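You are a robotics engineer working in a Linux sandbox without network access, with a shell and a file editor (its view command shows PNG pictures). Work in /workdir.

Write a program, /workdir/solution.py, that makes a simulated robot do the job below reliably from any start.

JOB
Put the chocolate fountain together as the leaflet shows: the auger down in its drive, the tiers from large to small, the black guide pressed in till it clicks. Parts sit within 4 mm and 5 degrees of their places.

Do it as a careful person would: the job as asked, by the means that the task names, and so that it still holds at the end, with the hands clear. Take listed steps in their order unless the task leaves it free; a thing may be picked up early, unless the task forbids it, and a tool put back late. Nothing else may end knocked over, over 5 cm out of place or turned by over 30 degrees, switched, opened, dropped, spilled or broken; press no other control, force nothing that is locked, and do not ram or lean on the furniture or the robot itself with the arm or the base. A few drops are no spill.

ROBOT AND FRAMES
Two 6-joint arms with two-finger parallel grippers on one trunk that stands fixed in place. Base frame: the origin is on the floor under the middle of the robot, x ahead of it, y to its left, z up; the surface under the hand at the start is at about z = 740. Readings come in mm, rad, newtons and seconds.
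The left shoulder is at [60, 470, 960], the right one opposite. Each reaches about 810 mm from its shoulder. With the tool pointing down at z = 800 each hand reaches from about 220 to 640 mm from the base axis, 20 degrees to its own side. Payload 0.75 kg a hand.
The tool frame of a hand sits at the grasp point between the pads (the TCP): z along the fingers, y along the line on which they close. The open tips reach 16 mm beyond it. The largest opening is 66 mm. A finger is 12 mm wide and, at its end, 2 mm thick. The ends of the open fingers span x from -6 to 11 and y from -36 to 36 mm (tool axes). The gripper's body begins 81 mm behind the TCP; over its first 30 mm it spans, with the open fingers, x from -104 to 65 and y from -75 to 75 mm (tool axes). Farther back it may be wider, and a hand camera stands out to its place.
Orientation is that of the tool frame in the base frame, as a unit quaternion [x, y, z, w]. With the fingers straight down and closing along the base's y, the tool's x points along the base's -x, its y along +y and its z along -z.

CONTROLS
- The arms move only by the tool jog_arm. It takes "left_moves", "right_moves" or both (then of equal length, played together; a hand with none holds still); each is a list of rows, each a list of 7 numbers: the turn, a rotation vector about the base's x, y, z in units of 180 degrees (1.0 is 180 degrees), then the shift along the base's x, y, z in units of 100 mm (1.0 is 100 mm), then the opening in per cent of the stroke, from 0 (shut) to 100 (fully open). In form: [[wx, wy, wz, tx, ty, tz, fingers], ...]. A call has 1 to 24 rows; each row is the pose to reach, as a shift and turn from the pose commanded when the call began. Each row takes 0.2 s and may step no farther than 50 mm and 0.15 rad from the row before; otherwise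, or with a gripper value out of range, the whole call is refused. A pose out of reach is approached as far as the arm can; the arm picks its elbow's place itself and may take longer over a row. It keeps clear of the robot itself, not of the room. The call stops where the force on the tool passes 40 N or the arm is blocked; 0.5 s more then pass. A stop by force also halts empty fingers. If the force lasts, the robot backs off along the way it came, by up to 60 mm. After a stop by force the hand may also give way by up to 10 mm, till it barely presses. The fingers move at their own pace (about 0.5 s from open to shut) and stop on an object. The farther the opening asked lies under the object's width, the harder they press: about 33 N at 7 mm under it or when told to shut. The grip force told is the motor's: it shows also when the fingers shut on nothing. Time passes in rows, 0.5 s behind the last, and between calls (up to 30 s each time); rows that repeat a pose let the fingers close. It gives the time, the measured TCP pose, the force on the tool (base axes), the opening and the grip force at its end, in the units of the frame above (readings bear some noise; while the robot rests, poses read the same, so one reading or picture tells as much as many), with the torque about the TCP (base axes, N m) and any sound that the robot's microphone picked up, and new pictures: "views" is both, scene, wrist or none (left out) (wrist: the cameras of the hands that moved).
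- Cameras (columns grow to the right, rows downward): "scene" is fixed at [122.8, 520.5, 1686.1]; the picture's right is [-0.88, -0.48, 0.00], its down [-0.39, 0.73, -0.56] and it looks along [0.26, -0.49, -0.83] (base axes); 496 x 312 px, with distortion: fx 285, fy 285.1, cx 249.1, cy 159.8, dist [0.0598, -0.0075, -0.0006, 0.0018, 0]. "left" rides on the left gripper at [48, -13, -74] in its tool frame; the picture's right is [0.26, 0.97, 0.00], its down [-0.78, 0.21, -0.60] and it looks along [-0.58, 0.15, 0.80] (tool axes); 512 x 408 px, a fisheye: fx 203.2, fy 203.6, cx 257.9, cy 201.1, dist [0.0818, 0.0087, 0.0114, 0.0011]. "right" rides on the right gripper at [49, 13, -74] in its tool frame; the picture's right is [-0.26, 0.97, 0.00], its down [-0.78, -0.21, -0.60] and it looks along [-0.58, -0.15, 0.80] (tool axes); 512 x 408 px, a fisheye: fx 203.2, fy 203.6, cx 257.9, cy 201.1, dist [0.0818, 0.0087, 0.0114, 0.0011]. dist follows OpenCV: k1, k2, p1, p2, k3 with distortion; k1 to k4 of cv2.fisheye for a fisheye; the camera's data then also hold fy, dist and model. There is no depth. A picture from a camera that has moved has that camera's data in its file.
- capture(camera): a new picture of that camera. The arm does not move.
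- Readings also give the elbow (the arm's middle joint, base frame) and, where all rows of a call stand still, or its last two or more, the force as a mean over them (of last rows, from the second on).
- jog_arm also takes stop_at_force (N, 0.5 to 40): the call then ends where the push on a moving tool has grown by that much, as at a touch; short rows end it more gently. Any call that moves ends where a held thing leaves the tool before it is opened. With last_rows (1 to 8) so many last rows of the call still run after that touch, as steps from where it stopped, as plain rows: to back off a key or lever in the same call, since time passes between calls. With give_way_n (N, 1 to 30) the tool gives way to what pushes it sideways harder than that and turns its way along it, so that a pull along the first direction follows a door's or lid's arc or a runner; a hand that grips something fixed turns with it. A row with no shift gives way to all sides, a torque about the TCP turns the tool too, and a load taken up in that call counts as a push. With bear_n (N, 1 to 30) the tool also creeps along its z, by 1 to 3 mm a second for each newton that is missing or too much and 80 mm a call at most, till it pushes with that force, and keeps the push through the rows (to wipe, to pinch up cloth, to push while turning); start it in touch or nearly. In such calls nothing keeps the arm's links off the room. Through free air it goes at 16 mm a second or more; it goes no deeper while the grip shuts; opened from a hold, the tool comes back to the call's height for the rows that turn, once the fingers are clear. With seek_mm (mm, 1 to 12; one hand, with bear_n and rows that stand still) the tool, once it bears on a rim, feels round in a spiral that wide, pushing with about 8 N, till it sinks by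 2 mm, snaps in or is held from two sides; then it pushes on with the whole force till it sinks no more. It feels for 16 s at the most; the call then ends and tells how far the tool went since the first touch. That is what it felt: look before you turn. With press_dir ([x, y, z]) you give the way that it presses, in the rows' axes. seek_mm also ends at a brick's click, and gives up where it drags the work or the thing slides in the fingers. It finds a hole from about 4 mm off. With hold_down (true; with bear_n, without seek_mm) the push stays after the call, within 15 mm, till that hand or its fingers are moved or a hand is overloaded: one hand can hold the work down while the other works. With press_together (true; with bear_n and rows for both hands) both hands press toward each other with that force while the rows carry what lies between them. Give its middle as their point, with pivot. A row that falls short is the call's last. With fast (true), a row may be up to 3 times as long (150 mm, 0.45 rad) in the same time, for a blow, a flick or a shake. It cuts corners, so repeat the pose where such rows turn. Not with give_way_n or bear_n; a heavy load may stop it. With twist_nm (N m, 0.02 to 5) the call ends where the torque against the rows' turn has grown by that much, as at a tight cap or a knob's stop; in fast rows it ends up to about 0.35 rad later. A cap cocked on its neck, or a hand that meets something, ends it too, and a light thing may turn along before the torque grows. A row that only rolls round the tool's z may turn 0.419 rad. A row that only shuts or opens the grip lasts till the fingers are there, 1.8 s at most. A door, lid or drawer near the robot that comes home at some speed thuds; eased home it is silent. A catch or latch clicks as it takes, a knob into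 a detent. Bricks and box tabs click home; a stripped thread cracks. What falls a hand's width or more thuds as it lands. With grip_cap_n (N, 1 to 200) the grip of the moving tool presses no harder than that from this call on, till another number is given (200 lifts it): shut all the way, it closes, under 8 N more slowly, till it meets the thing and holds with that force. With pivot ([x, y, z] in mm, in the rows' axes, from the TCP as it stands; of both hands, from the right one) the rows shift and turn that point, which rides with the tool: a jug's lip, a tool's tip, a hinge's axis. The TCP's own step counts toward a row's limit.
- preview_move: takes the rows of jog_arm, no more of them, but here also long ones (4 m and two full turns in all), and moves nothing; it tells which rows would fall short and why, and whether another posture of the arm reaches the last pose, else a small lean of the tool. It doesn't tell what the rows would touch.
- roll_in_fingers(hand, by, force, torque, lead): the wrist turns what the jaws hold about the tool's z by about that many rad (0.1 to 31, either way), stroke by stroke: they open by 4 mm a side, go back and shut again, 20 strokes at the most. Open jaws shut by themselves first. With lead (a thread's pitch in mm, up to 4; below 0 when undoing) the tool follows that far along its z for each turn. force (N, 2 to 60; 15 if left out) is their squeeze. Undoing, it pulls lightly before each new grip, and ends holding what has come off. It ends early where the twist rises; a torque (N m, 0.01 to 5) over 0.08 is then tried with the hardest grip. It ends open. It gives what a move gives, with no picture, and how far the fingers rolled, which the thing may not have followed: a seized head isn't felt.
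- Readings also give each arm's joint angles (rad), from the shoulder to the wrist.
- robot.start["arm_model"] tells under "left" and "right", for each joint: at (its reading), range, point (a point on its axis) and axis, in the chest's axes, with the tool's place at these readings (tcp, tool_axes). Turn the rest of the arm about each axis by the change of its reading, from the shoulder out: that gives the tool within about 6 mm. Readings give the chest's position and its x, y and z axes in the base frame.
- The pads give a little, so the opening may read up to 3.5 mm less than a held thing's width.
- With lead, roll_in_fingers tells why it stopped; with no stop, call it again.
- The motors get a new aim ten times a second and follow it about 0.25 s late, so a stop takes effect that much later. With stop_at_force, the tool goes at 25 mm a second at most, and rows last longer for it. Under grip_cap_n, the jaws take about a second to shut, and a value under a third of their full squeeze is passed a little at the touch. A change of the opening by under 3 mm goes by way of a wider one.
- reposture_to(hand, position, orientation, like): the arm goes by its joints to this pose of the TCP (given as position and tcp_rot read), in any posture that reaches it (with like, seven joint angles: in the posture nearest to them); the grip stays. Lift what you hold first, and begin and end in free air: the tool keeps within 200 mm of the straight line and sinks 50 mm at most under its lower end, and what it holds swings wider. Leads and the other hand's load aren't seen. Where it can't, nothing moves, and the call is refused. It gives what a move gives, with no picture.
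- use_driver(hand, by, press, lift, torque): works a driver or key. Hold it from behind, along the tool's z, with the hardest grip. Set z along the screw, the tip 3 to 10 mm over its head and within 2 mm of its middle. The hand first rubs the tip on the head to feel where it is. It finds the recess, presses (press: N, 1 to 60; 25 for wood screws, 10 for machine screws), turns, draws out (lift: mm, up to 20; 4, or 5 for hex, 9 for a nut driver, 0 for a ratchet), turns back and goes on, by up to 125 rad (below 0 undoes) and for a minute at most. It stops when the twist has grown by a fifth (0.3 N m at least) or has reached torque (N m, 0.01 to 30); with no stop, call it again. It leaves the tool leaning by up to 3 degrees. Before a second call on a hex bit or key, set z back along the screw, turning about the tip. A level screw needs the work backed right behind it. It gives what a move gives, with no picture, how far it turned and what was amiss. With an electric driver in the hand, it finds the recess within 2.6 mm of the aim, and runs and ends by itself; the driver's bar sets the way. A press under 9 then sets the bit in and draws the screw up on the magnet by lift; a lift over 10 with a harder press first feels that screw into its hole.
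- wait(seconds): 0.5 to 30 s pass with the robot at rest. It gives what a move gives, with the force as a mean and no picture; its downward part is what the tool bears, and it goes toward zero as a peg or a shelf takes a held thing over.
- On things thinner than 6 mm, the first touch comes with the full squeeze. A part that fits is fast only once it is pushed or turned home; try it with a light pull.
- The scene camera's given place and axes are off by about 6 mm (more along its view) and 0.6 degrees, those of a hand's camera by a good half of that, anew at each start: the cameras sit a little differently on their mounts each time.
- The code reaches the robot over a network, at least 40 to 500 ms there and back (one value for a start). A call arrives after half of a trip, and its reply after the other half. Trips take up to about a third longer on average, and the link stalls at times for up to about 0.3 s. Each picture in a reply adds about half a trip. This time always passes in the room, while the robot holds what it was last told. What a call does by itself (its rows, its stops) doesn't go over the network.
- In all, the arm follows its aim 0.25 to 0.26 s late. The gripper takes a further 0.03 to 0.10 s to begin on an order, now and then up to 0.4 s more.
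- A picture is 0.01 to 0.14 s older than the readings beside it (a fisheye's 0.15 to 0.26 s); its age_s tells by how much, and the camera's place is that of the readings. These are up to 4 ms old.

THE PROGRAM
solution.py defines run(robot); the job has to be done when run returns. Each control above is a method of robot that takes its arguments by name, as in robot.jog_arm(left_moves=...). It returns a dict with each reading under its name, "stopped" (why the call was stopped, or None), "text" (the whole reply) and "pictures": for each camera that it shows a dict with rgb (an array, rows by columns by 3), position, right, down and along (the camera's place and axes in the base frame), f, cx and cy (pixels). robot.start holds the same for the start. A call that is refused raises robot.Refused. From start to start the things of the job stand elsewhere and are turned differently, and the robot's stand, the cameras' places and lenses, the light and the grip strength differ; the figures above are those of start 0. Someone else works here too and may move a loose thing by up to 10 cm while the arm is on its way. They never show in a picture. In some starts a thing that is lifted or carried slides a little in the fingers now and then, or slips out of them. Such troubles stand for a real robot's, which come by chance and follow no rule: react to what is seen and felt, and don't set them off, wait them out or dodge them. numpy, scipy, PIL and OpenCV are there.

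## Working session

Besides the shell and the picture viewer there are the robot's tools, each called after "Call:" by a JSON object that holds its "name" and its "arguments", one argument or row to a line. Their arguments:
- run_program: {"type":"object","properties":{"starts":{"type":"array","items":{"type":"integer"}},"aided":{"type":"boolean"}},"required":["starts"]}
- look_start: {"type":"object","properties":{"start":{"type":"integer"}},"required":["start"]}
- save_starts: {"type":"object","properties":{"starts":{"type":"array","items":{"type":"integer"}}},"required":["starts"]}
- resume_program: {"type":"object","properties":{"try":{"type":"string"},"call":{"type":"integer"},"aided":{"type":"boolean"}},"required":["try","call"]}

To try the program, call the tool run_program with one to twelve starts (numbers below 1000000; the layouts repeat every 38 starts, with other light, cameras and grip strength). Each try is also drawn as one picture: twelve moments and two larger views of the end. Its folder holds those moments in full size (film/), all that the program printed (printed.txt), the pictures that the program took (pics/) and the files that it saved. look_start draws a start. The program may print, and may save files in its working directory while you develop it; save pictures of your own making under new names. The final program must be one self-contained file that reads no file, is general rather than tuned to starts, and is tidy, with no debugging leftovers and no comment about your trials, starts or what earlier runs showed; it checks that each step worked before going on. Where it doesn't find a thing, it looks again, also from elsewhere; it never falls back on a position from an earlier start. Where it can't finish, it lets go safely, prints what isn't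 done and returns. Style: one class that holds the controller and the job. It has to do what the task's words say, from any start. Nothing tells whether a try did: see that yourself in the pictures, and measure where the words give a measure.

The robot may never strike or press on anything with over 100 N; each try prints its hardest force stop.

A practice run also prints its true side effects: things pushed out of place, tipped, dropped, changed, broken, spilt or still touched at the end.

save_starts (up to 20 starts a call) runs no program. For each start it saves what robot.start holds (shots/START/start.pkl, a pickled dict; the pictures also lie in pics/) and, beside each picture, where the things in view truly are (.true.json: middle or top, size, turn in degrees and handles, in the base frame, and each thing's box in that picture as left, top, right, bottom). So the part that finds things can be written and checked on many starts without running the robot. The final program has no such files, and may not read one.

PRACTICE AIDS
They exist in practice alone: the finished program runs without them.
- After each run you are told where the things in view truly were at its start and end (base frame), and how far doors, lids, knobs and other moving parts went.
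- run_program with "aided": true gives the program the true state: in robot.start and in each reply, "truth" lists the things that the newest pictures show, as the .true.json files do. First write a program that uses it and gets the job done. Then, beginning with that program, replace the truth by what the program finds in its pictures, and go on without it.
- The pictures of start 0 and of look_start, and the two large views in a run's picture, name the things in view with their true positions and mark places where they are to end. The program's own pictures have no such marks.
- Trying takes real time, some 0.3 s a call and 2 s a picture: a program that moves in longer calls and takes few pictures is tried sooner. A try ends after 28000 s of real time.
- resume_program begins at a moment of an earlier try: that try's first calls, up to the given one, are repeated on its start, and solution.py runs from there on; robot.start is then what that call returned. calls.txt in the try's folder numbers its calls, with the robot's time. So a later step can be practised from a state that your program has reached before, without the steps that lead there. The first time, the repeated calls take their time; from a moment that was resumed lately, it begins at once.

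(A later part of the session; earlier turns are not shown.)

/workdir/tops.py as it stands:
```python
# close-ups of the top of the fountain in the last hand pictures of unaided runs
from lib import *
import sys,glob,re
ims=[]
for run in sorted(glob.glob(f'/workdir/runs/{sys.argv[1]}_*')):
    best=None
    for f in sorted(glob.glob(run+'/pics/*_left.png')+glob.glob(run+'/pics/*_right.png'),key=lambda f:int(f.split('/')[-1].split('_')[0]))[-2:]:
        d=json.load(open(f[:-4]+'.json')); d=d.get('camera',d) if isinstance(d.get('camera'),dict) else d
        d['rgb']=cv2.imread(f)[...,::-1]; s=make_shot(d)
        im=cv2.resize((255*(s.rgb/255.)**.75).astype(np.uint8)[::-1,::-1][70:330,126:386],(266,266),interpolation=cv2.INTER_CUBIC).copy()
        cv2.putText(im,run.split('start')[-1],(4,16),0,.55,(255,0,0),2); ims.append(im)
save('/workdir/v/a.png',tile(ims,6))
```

View /workdir/v/a.png

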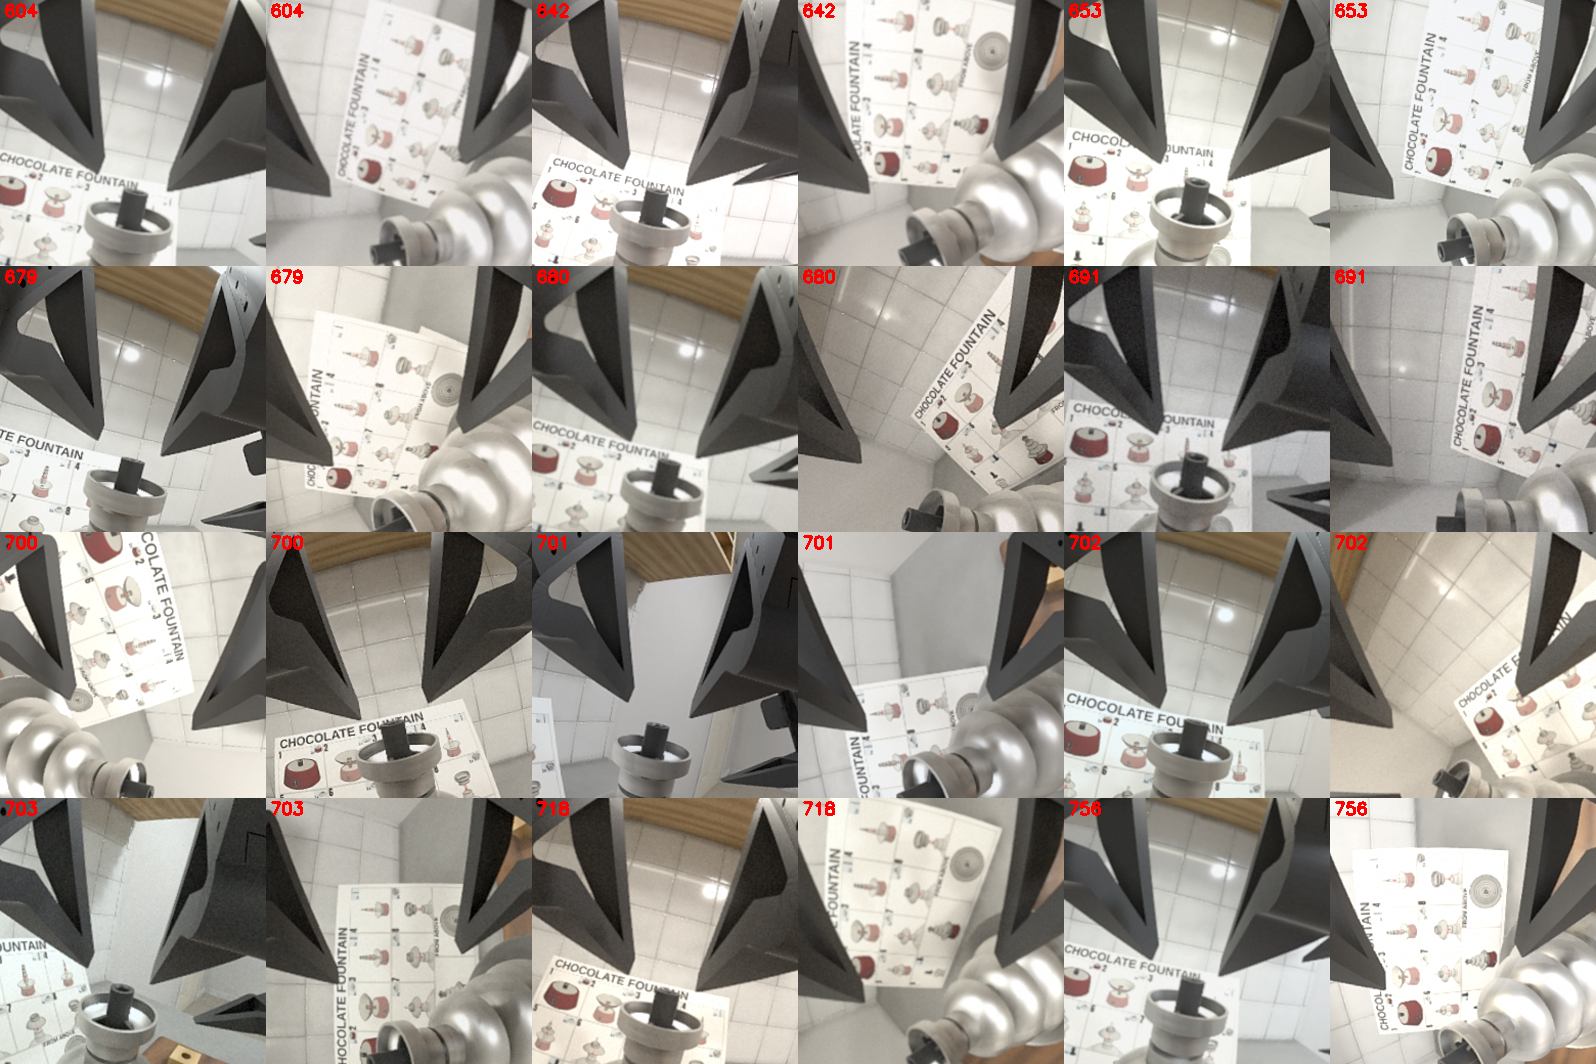

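Call:
{"name": "run_program", "arguments": {
  "starts": [800,802,804,806,808,810,813,819,822,824,826,828]
}}

```text
start 800: the program ran to its end; ended at 989 s after 479 calls; force stops 0; side effects: none; picture: runs/043_start800/film.png
truly, at the start (base frame, mm): fountain base middle [553.0, 39.0, 802.0], turned -135.0 degrees; fountain basin middle [580.0, 388.0, 773.0], turned -13.0 degrees; fountain column middle [577.0, -132.0, 846.0], turned -54.0 degrees; fountain auger middle [548.0, -211.0, 861.0], turned -90.0 degrees; large tier middle [371.0, -200.0, 775.0], turned 47.0 degrees; middle tier middle [347.0, -18.0, 772.0], turned -169.0 degrees; small tier middle [356.0, 216.0, 771.0], turned -164.0 degrees; fountain crown middle [319.0, 400.0, 768.0], turned 144.0 degrees; auger guide middle [429.0, 306.0, 771.0], turned -169.0 degrees; auger holder middle [548.0, -211.0, 776.0], turned -90.0 degrees; walnut serving board middle [472.0, 104.0, 747.0], turned -90.0 degrees
truly, at the end (base frame, mm): fountain base middle [553.0, 39.0, 802.0], turned -135.0 degrees; fountain basin middle [557.0, 36.0, 848.0], turned -15.0 degrees; fountain column middle [557.0, 36.0, 924.0], turned -16.0 degrees; large tier middle [557.0, 37.0, 903.0], turned 122.0 degrees; middle tier middle [557.0, 36.0, 945.0], turned -155.0 degrees; small tier middle [557.0, 36.0, 984.0], turned 129.0 degrees; fountain crown middle [557.0, 36.0, 1019.0], turned 34.0 degrees; auger guide middle [556.0, 33.0, 1031.0], turned -110.0 degrees
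basin: the basin is not where it was expected
The fountain is assembled and its guide has clicked.

start 802: the program ran to its end; ended at 994 s after 511 calls; force stops 0; side effects: none; picture: runs/043_start802/film.png
truly, at the start (base frame, mm): fountain base middle [518.0, 103.0, 802.0], turned -90.0 degrees; fountain basin middle [489.0, 417.0, 773.0], turned -139.0 degrees; fountain column middle [608.0, -53.0, 846.0], turned 167.0 degrees; fountain auger middle [510.0, -212.0, 861.0], turned -90.0 degrees; large tier middle [353.0, -225.0, 775.0], turned 169.0 degrees; middle tier middle [359.0, -64.0, 772.0], turned 2.0 degrees; small tier middle [339.0, 96.0, 771.0], turned -83.0 degrees; fountain crown middle [292.0, 436.0, 768.0], turned 74.0 degrees; auger guide middle [543.0, -13.0, 771.0], turned -18.0 degrees; walnut serving board middle [438.0, 104.0, 747.0], turned -90.0 degrees; auger holder middle [510.0, -212.0, 776.0], turned -90.0 degrees
truly, at the end (base frame, mm): fountain base middle [518.0, 103.0, 802.0], turned -90.0 degrees; fountain basin middle [523.0, 103.0, 848.0], turned -158.0 degrees; fountain column middle [523.0, 103.0, 924.0], turned -174.0 degrees; large tier middle [523.0, 103.0, 903.0], turned -177.0 degrees; middle tier middle [523.0, 103.0, 945.0], turned 17.0 degrees; small tier middle [523.0, 103.0, 984.0], turned -143.0 degrees; fountain crown middle [523.0, 103.0, 1019.0], turned -16.0 degrees; auger guide middle [525.0, 106.0, 1031.0], turned 60.0 degrees; auger holder middle [510.0, -212.0, 776.0], turned -90.0 degrees
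The fountain is assembled and its guide has clicked.

start 804: the program ran to its end; ended at 795 s after 449 calls; force stops 0; side effects: none; picture: runs/043_start804/film.png
truly, at the start (base frame, mm): fountain base middle [548.0, 21.0, 802.0], turned -90.0 degrees; fountain basin middle [570.0, 230.0, 773.0], turned -82.0 degrees; fountain column middle [495.0, -109.0, 846.0], turned 171.0 degrees; fountain auger middle [542.0, -294.0, 861.0], turned -90.0 degrees; large tier middle [374.0, -328.0, 775.0], turned -32.0 degrees; middle tier middle [373.0, -81.0, 772.0], turned -1.0 degrees; small tier middle [348.0, 72.0, 771.0], turned 32.0 degrees; fountain crown middle [319.0, 217.0, 768.0], turned -112.0 degrees; auger guide middle [515.0, -212.0, 771.0], turned -61.0 degrees; walnut serving board middle [469.0, 21.0, 747.0], turned -90.0 degrees; auger holder middle [542.0, -294.0, 776.0], turned -90.0 degrees
truly, at the end (base frame, mm): fountain base middle [548.0, 21.0, 802.0], turned -90.0 degrees; fountain basin middle [554.0, 20.0, 848.0], turned -109.0 degrees; fountain column middle [554.0, 20.0, 924.0], turned 177.0 degrees; large tier middle [555.0, 20.0, 903.0], turned -76.0 degrees; middle tier middle [554.0, 19.0, 945.0], turned -43.0 degrees; small tier middle [554.0, 20.0, 984.0], turned 82.0 degrees; fountain crown middle [554.0, 19.0, 1019.0], turned -24.0 degrees; auger guide middle [558.0, 19.0, 1031.0], turned -6.0 degrees; auger holder middle [542.0, -294.0, 776.0], turned -90.0 degrees
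The fountain is assembled and its guide has clicked.

start 806: the program ran to its end; ended at 795 s after 427 calls; force stops 0; side effects: none; picture: runs/043_start806/film.png
truly, at the start (base frame, mm): fountain base middle [516.0, 69.0, 802.0], turned 4.0 degrees; fountain basin middle [543.0, 312.0, 773.0], turned -11.0 degrees; fountain column middle [316.0, 53.0, 846.0], turned 81.0 degrees; fountain auger middle [574.0, -237.0, 861.0], turned -87.0 degrees; large tier middle [438.0, -272.0, 775.0], turned 72.0 degrees; middle tier middle [369.0, -83.0, 772.0], turned 92.0 degrees; small tier middle [331.0, 169.0, 771.0], turned -85.0 degrees; fountain crown middle [352.0, 401.0, 768.0], turned 55.0 degrees; auger guide middle [336.0, 250.0, 771.0], turned -166.0 degrees; walnut serving board middle [483.0, 73.0, 747.0], turned -87.0 degrees; auger holder middle [574.0, -238.0, 776.0], turned -87.0 degrees
truly, at the end (base frame, mm): fountain base middle [516.0, 68.0, 802.0], turned 4.0 degrees; fountain basin middle [516.0, 73.0, 848.0], turned -26.0 degrees; fountain column middle [516.0, 73.0, 924.0], turned 60.0 degrees; large tier middle [516.0, 73.0, 903.0], turned 36.0 degrees; middle tier middle [516.0, 72.0, 945.0], turned 116.0 degrees; small tier middle [516.0, 73.0, 984.0], turned -166.0 degrees; fountain crown middle [516.0, 73.0, 1019.0], turned -34.0 degrees; auger guide middle [514.0, 76.0, 1031.0], turned 126.0 degrees
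The fountain is assembled and its guide has clicked.

start 808: the program ran to its end; ended at 814 s after 445 calls; force stops 0; side effects: none; picture: runs/043_start808/film.png
truly, at the start (base frame, mm): fountain base middle [567.0, 23.0, 802.0], turned -105.0 degrees; fountain basin middle [548.0, 391.0, 773.0], turned 98.0 degrees; fountain column middle [643.0, -177.0, 846.0], turned 40.0 degrees; fountain auger middle [540.0, -216.0, 861.0], turned -91.0 degrees; large tier middle [356.0, -202.0, 775.0], turned -91.0 degrees; middle tier middle [393.0, -50.0, 772.0], turned -91.0 degrees; small tier middle [454.0, 201.0, 771.0], turned 125.0 degrees; fountain crown middle [370.0, 411.0, 768.0], turned -30.0 degrees; auger guide middle [331.0, 131.0, 771.0], turned -171.0 degrees; walnut serving board middle [471.0, 101.0, 747.0], turned -91.0 degrees; auger holder middle [540.0, -216.0, 776.0], turned -91.0 degrees
truly, at the end (base frame, mm): fountain base middle [567.0, 23.0, 802.0], turned -105.0 degrees; fountain basin middle [572.0, 21.0, 848.0], turned 95.0 degrees; fountain column middle [572.0, 21.0, 924.0], turned 27.0 degrees; large tier middle [572.0, 21.0, 903.0], turned -150.0 degrees; middle tier middle [572.0, 20.0, 945.0], turned -90.0 degrees; small tier middle [572.0, 21.0, 984.0], turned 164.0 degrees; fountain crown middle [572.0, 21.0, 1019.0], turned 24.0 degrees; auger guide middle [573.0, 17.0, 1031.0], turned -78.0 degrees
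The fountain is assembled and its guide has clicked.

start 810: the program ran to its end; ended at 1074 s after 610 calls; force stops 0; side effects: none; picture: runs/043_start810/film.png
truly, at the start (base frame, mm): fountain base middle [519.0, 133.0, 802.0], turned -90.0 degrees; fountain basin middle [490.0, 348.0, 773.0], turned -90.0 degrees; fountain column middle [562.0, -54.0, 846.0], turned -37.0 degrees; fountain auger middle [513.0, -182.0, 861.0], turned -90.0 degrees; large tier middle [370.0, -258.0, 775.0], turned 73.0 degrees; middle tier middle [385.0, -50.0, 772.0], turned -87.0 degrees; small tier middle [296.0, 274.0, 771.0], turned -59.0 degrees; fountain crown middle [343.0, 435.0, 768.0], turned 26.0 degrees; auger guide middle [521.0, 14.0, 771.0], turned -159.0 degrees; auger holder middle [513.0, -182.0, 776.0], turned -90.0 degrees; walnut serving board middle [439.0, 133.0, 747.0], turned -90.0 degrees
truly, at the end (base frame, mm): fountain base middle [519.0, 133.0, 802.0], turned -90.0 degrees; fountain basin middle [525.0, 133.0, 848.0], turned -100.0 degrees; fountain column middle [525.0, 132.0, 924.0], turned 17.0 degrees; large tier middle [526.0, 132.0, 903.0], turned 14.0 degrees; middle tier middle [526.0, 133.0, 945.0], turned -66.0 degrees; small tier middle [525.0, 132.0, 984.0], turned 10.0 degrees; fountain crown middle [526.0, 132.0, 1019.0], turned -56.0 degrees; auger guide middle [526.0, 129.0, 1031.0], turned -87.0 degrees
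The fountain is assembled and its guide has clicked.

start 813: the program ran to its end; ended at 954 s after 456 calls; force stops 0; side effects: none; picture: runs/043_start813/film.png
truly, at the start (base frame, mm): fountain base middle [567.0, 219.0, 802.0], turned -87.0 degrees; fountain basin middle [552.0, 507.0, 773.0], turned -154.0 degrees; fountain column middle [631.0, 63.0, 846.0], turned -174.0 degrees; fountain auger middle [581.0, -95.0, 861.0], turned -87.0 degrees; large tier middle [425.0, -140.0, 775.0], turned -119.0 degrees; middle tier middle [395.0, 61.0, 772.0], turned 122.0 degrees; small tier middle [335.0, 209.0, 771.0], turned -165.0 degrees; fountain crown middle [322.0, 505.0, 768.0], turned -111.0 degrees; auger guide middle [438.0, 199.0, 771.0], turned -2.0 degrees; walnut serving board middle [487.0, 215.0, 747.0], turned -87.0 degrees; fountain leaflet middle [805.0, 255.0, 873.0], turned -90.0 degrees; auger holder middle [581.0, -95.0, 776.0], turned -87.0 degrees
truly, at the end (base frame, mm): fountain base middle [567.0, 219.0, 802.0], turned -87.0 degrees; fountain basin middle [573.0, 219.0, 848.0], turned 179.0 degrees; fountain column middle [574.0, 220.0, 924.0], turned -131.0 degrees; large tier middle [574.0, 220.0, 903.0], turned -112.0 degrees; middle tier middle [574.0, 219.0, 945.0], turned 129.0 degrees; small tier middle [574.0, 219.0, 984.0], turned 143.0 degrees; fountain crown middle [574.0, 220.0, 1019.0], turned 149.0 degrees; auger guide middle [577.0, 218.0, 1031.0], turned -24.0 degrees
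The fountain is assembled and its guide has clicked.

start 819: the program ran to its end; ended at 976 s after 528 calls; force stops 0; side effects: none; picture: runs/043_start819/film.png
truly, at the start (base frame, mm): fountain base middle [589.0, 11.0, 802.0], turned 19.0 degrees; fountain basin middle [558.0, 277.0, 773.0], turned 149.0 degrees; fountain column middle [601.0, -348.0, 846.0], turned -42.0 degrees; fountain auger middle [565.0, -271.0, 861.0], turned -89.0 degrees; large tier middle [421.0, -272.0, 775.0], turned -89.0 degrees; middle tier middle [413.0, -110.0, 772.0], turned -89.0 degrees; small tier middle [339.0, 148.0, 771.0], turned -95.0 degrees; fountain crown middle [431.0, 89.0, 768.0], turned 91.0 degrees; auger guide middle [319.0, 4.0, 771.0], turned 27.0 degrees; walnut serving board middle [487.0, 43.0, 747.0], turned -89.0 degrees; auger holder middle [566.0, -271.0, 776.0], turned -89.0 degrees
truly, at the end (base frame, mm): fountain base middle [589.0, 11.0, 802.0], turned 19.0 degrees; fountain basin middle [587.0, 15.0, 848.0], turned 166.0 degrees; fountain column middle [587.0, 15.0, 924.0], turned -41.0 degrees; large tier middle [587.0, 16.0, 903.0], turned -26.0 degrees; middle tier middle [587.0, 16.0, 945.0], turned -71.0 degrees; small tier middle [587.0, 15.0, 984.0], turned -30.0 degrees; fountain crown middle [587.0, 15.0, 1019.0], turned 132.0 degrees; auger guide middle [588.0, 19.0, 1031.0], turned 84.0 degrees; auger holder middle [566.0, -271.0, 776.0], turned -89.0 degrees
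basin: the basin is not where it was expected
small tier: the left arm was stopped: stopped in row 10 (left hand): the held thing left the tool; the commanded pose is now the measured one
The fountain is assembled and its guide has clicked.

start 822: the program ran to its end; ended at 1058 s after 533 calls; force stops 0; side effects: none; picture: runs/043_start822/film.png
truly, at the start (base frame, mm): fountain base middle [554.0, 95.0, 802.0], turned -89.0 degrees; fountain basin middle [530.0, 354.0, 773.0], turned 68.0 degrees; fountain column middle [597.0, -53.0, 846.0], turned -9.0 degrees; fountain auger middle [557.0, -220.0, 861.0], turned -89.0 degrees; large tier middle [408.0, -312.0, 775.0], turned -101.0 degrees; middle tier middle [370.0, -120.0, 772.0], turned 67.0 degrees; small tier middle [318.0, 298.0, 771.0], turned -62.0 degrees; fountain crown middle [346.0, 423.0, 768.0], turned -113.0 degrees; auger guide middle [361.0, 42.0, 771.0], turned -93.0 degrees; auger holder middle [557.0, -220.0, 776.0], turned -89.0 degrees; walnut serving board middle [474.0, 93.0, 747.0], turned -89.0 degrees
truly, at the end (base frame, mm): fountain base middle [554.0, 95.0, 802.0], turned -89.0 degrees; fountain basin middle [560.0, 94.0, 848.0], turned 58.0 degrees; fountain column middle [559.0, 94.0, 924.0], turned -30.0 degrees; large tier middle [560.0, 94.0, 903.0], turned -72.0 degrees; middle tier middle [559.0, 95.0, 945.0], turned 98.0 degrees; small tier middle [559.0, 95.0, 984.0], turned -153.0 degrees; fountain crown middle [559.0, 94.0, 1019.0], turned -69.0 degrees; auger guide middle [558.0, 91.0, 1031.0], turned -118.0 degrees
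The fountain is assembled and its guide has clicked.

start 824: the program ran to its end; ended at 882 s after 480 calls; force stops 0; side effects: none; picture: runs/043_start824/film.png
truly, at the start (base frame, mm): fountain base middle [596.0, 219.0, 802.0], turned -98.0 degrees; fountain basin middle [529.0, 509.0, 773.0], turned -7.0 degrees; fountain column middle [579.0, 29.0, 846.0], turned -3.0 degrees; fountain auger middle [553.0, -117.0, 861.0], turned -89.0 degrees; large tier middle [381.0, -215.0, 774.0], turned 150.0 degrees; middle tier middle [342.0, 69.0, 772.0], turned 151.0 degrees; small tier middle [361.0, 324.0, 771.0], turned -89.0 degrees; fountain crown middle [306.0, 475.0, 768.0], turned 12.0 degrees; auger guide middle [415.0, 220.0, 771.0], turned 90.0 degrees; walnut serving board middle [470.0, 196.0, 747.0], turned -89.0 degrees; auger holder middle [553.0, -117.0, 776.0], turned -89.0 degrees
truly, at the end (base frame, mm): fountain base middle [596.0, 219.0, 802.0], turned -98.0 degrees; fountain basin middle [602.0, 218.0, 848.0], turned -23.0 degrees; fountain column middle [602.0, 218.0, 924.0], turned 39.0 degrees; large tier middle [602.0, 217.0, 903.0], turned -171.0 degrees; middle tier middle [603.0, 217.0, 945.0], turned -137.0 degrees; small tier middle [602.0, 217.0, 984.0], turned -143.0 degrees; fountain crown middle [602.0, 218.0, 1019.0], turned -69.0 degrees; auger guide middle [605.0, 220.0, 1031.0], turned 37.0 degrees
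The fountain is assembled and its guide has clicked.

start 826: the program ran to its end; ended at 813 s after 430 calls; force stops 0; side effects: none; picture: runs/043_start826/film.png
truly, at the start (base frame, mm): fountain base middle [551.0, -52.0, 802.0], turned 172.0 degrees; fountain basin middle [571.0, 241.0, 773.0], turned 94.0 degrees; fountain column middle [634.0, -225.0, 846.0], turned -47.0 degrees; fountain auger middle [538.0, -313.0, 861.0], turned -91.0 degrees; large tier middle [422.0, -313.0, 775.0], turned -1.0 degrees; middle tier middle [351.0, -144.0, 772.0], turned 36.0 degrees; small tier middle [342.0, 98.0, 771.0], turned -37.0 degrees; fountain crown middle [362.0, 251.0, 768.0], turned -91.0 degrees; auger guide middle [377.0, 337.0, 771.0], turned -137.0 degrees; walnut serving board middle [471.0, 4.0, 747.0], turned -91.0 degrees; auger holder middle [538.0, -313.0, 776.0], turned -91.0 degrees
truly, at the end (base frame, mm): fountain base middle [551.0, -52.0, 802.0], turned 172.0 degrees; fountain basin middle [551.0, -58.0, 848.0], turned 93.0 degrees; fountain column middle [551.0, -57.0, 924.0], turned -18.0 degrees; large tier middle [552.0, -57.0, 903.0], turned 67.0 degrees; middle tier middle [552.0, -57.0, 945.0], turned -16.0 degrees; small tier middle [551.0, -57.0, 984.0], turned -51.0 degrees; fountain crown middle [551.0, -57.0, 1019.0], turned 157.0 degrees; auger guide middle [551.0, -53.0, 1031.0], turned 89.0 degrees; auger holder middle [538.0, -313.0, 776.0], turned -91.0 degrees
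The fountain is assembled and its guide has clicked.

start 828: the program ran to its end; ended at 930 s after 477 calls; force stops 0; side effects: none; picture: runs/043_start828/film.png
truly, at the start (base frame, mm): fountain base middle [596.0, 138.0, 802.0], turned -102.0 degrees; fountain basin middle [416.0, 499.0, 773.0], turned 70.0 degrees; fountain column middle [440.0, 150.0, 846.0], turned 147.0 degrees; fountain auger middle [538.0, -128.0, 861.0], turned -91.0 degrees; large tier middle [340.0, -160.0, 775.0], turned 85.0 degrees; middle tier middle [338.0, 21.0, 772.0], turned 24.0 degrees; small tier middle [331.0, 295.0, 771.0], turned -13.0 degrees; fountain crown middle [435.0, 234.0, 768.0], turned 23.0 degrees; auger guide middle [364.0, 156.0, 771.0], turned 95.0 degrees; auger holder middle [538.0, -128.0, 776.0], turned -91.0 degrees; walnut serving board middle [469.0, 189.0, 747.0], turned -91.0 degrees
truly, at the end (base frame, mm): fountain base middle [596.0, 138.0, 802.0], turned -102.0 degrees; fountain basin middle [602.0, 137.0, 848.0], turned 72.0 degrees; fountain column middle [602.0, 137.0, 924.0], turned 129.0 degrees; large tier middle [602.0, 136.0, 903.0], turned 118.0 degrees; middle tier middle [602.0, 137.0, 945.0], turned 87.0 degrees; small tier middle [602.0, 137.0, 984.0], turned -87.0 degrees; fountain crown middle [602.0, 136.0, 1019.0], turned 85.0 degrees; auger guide middle [604.0, 140.0, 1031.0], turned 64.0 degrees
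The fountain is assembled and its guide has clicked.
```

```bash
cd /workdir && python tops.py 043 && cmp solution.py v4_solution.py && cmp solution.py runs/043_start800/solution.py && echo same && grep -c . runs/04[23]_*/printed.txt | grep -v ':1$'
```

```text
same
runs/042_start642/printed.txt:2
runs/042_start700/printed.txt:2
runs/042_start702/printed.txt:2
runs/042_start756/printed.txt:2
runs/043_start800/printed.txt:2
runs/043_start819/printed.txt:3
```

View /workdir/v/a.png

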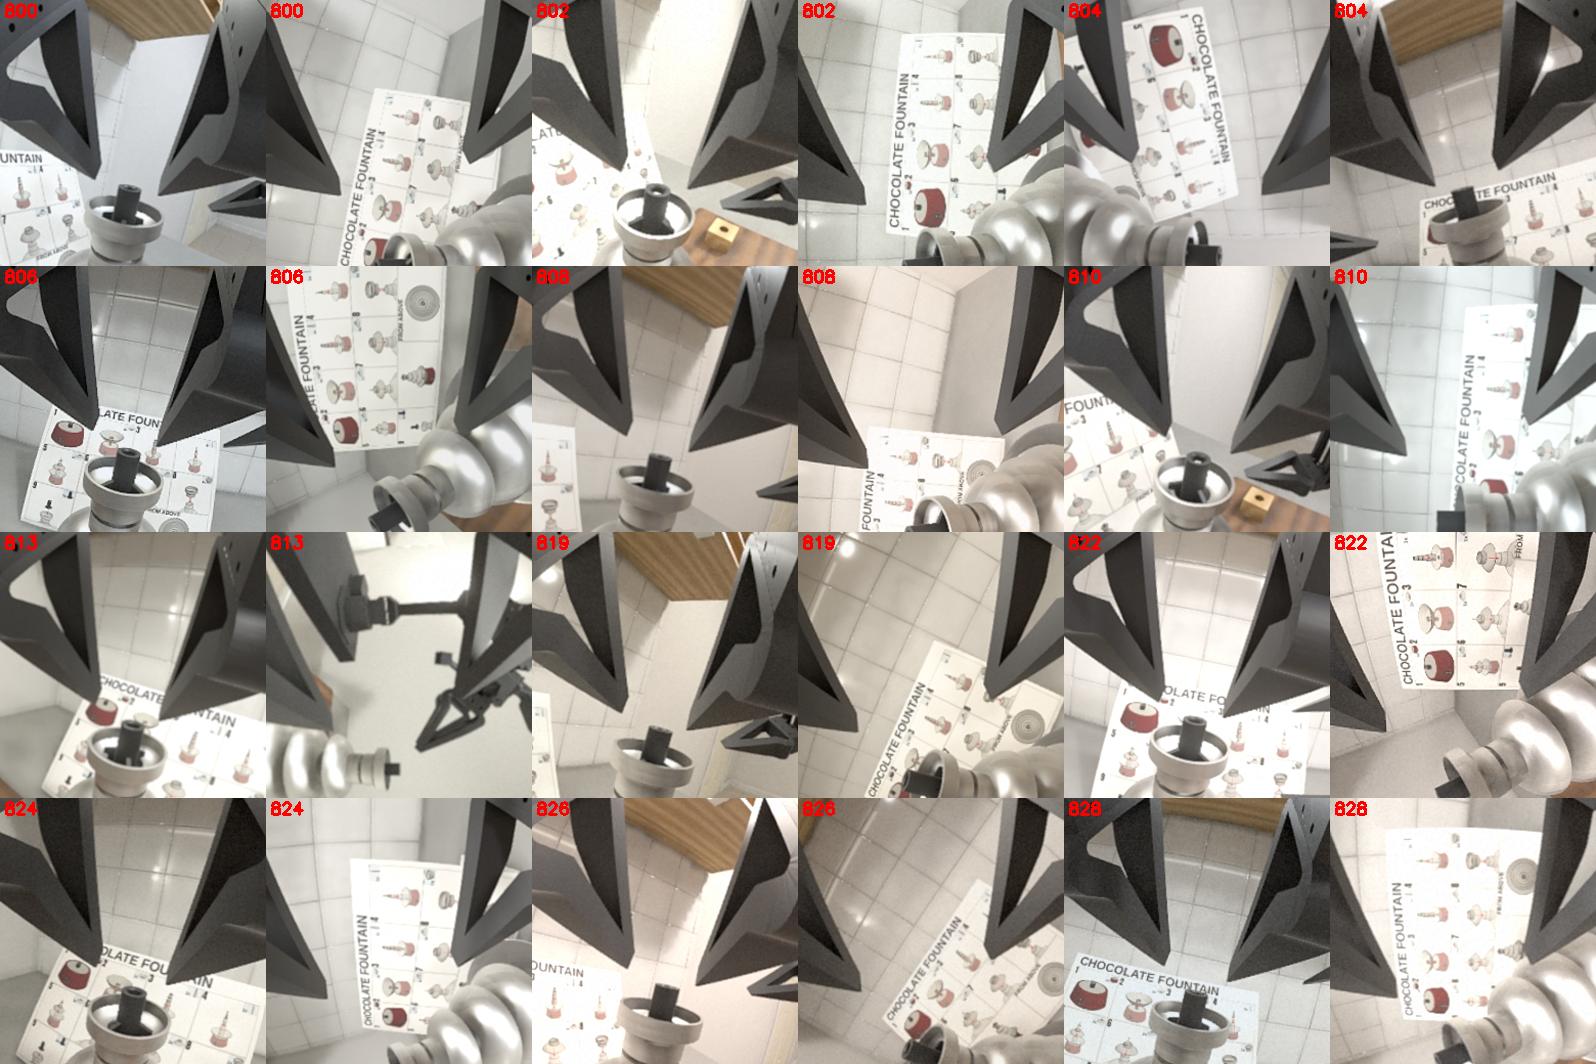

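View /workdir/runs/043_start819/film.png

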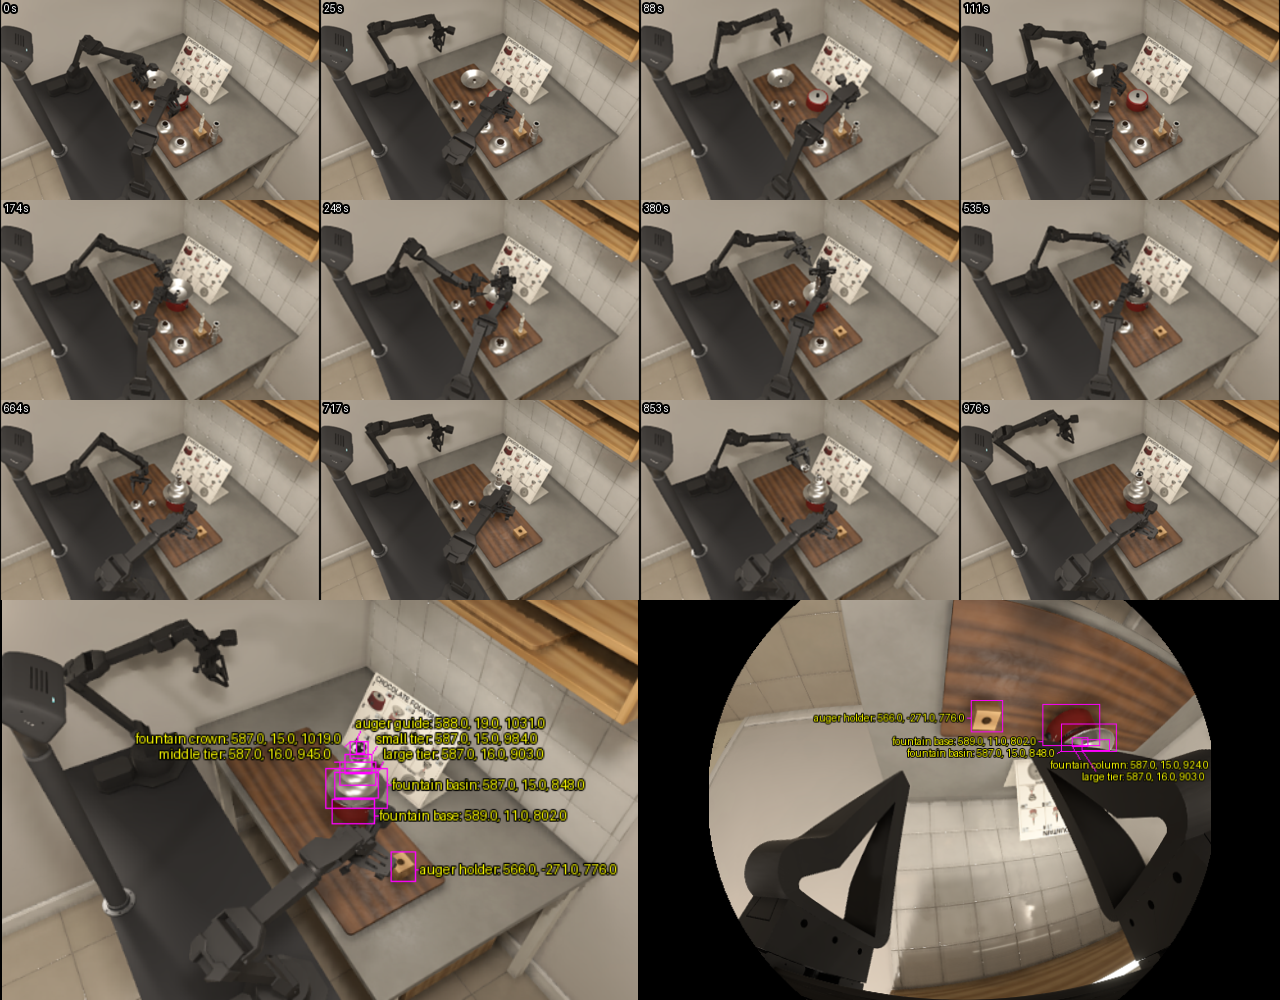

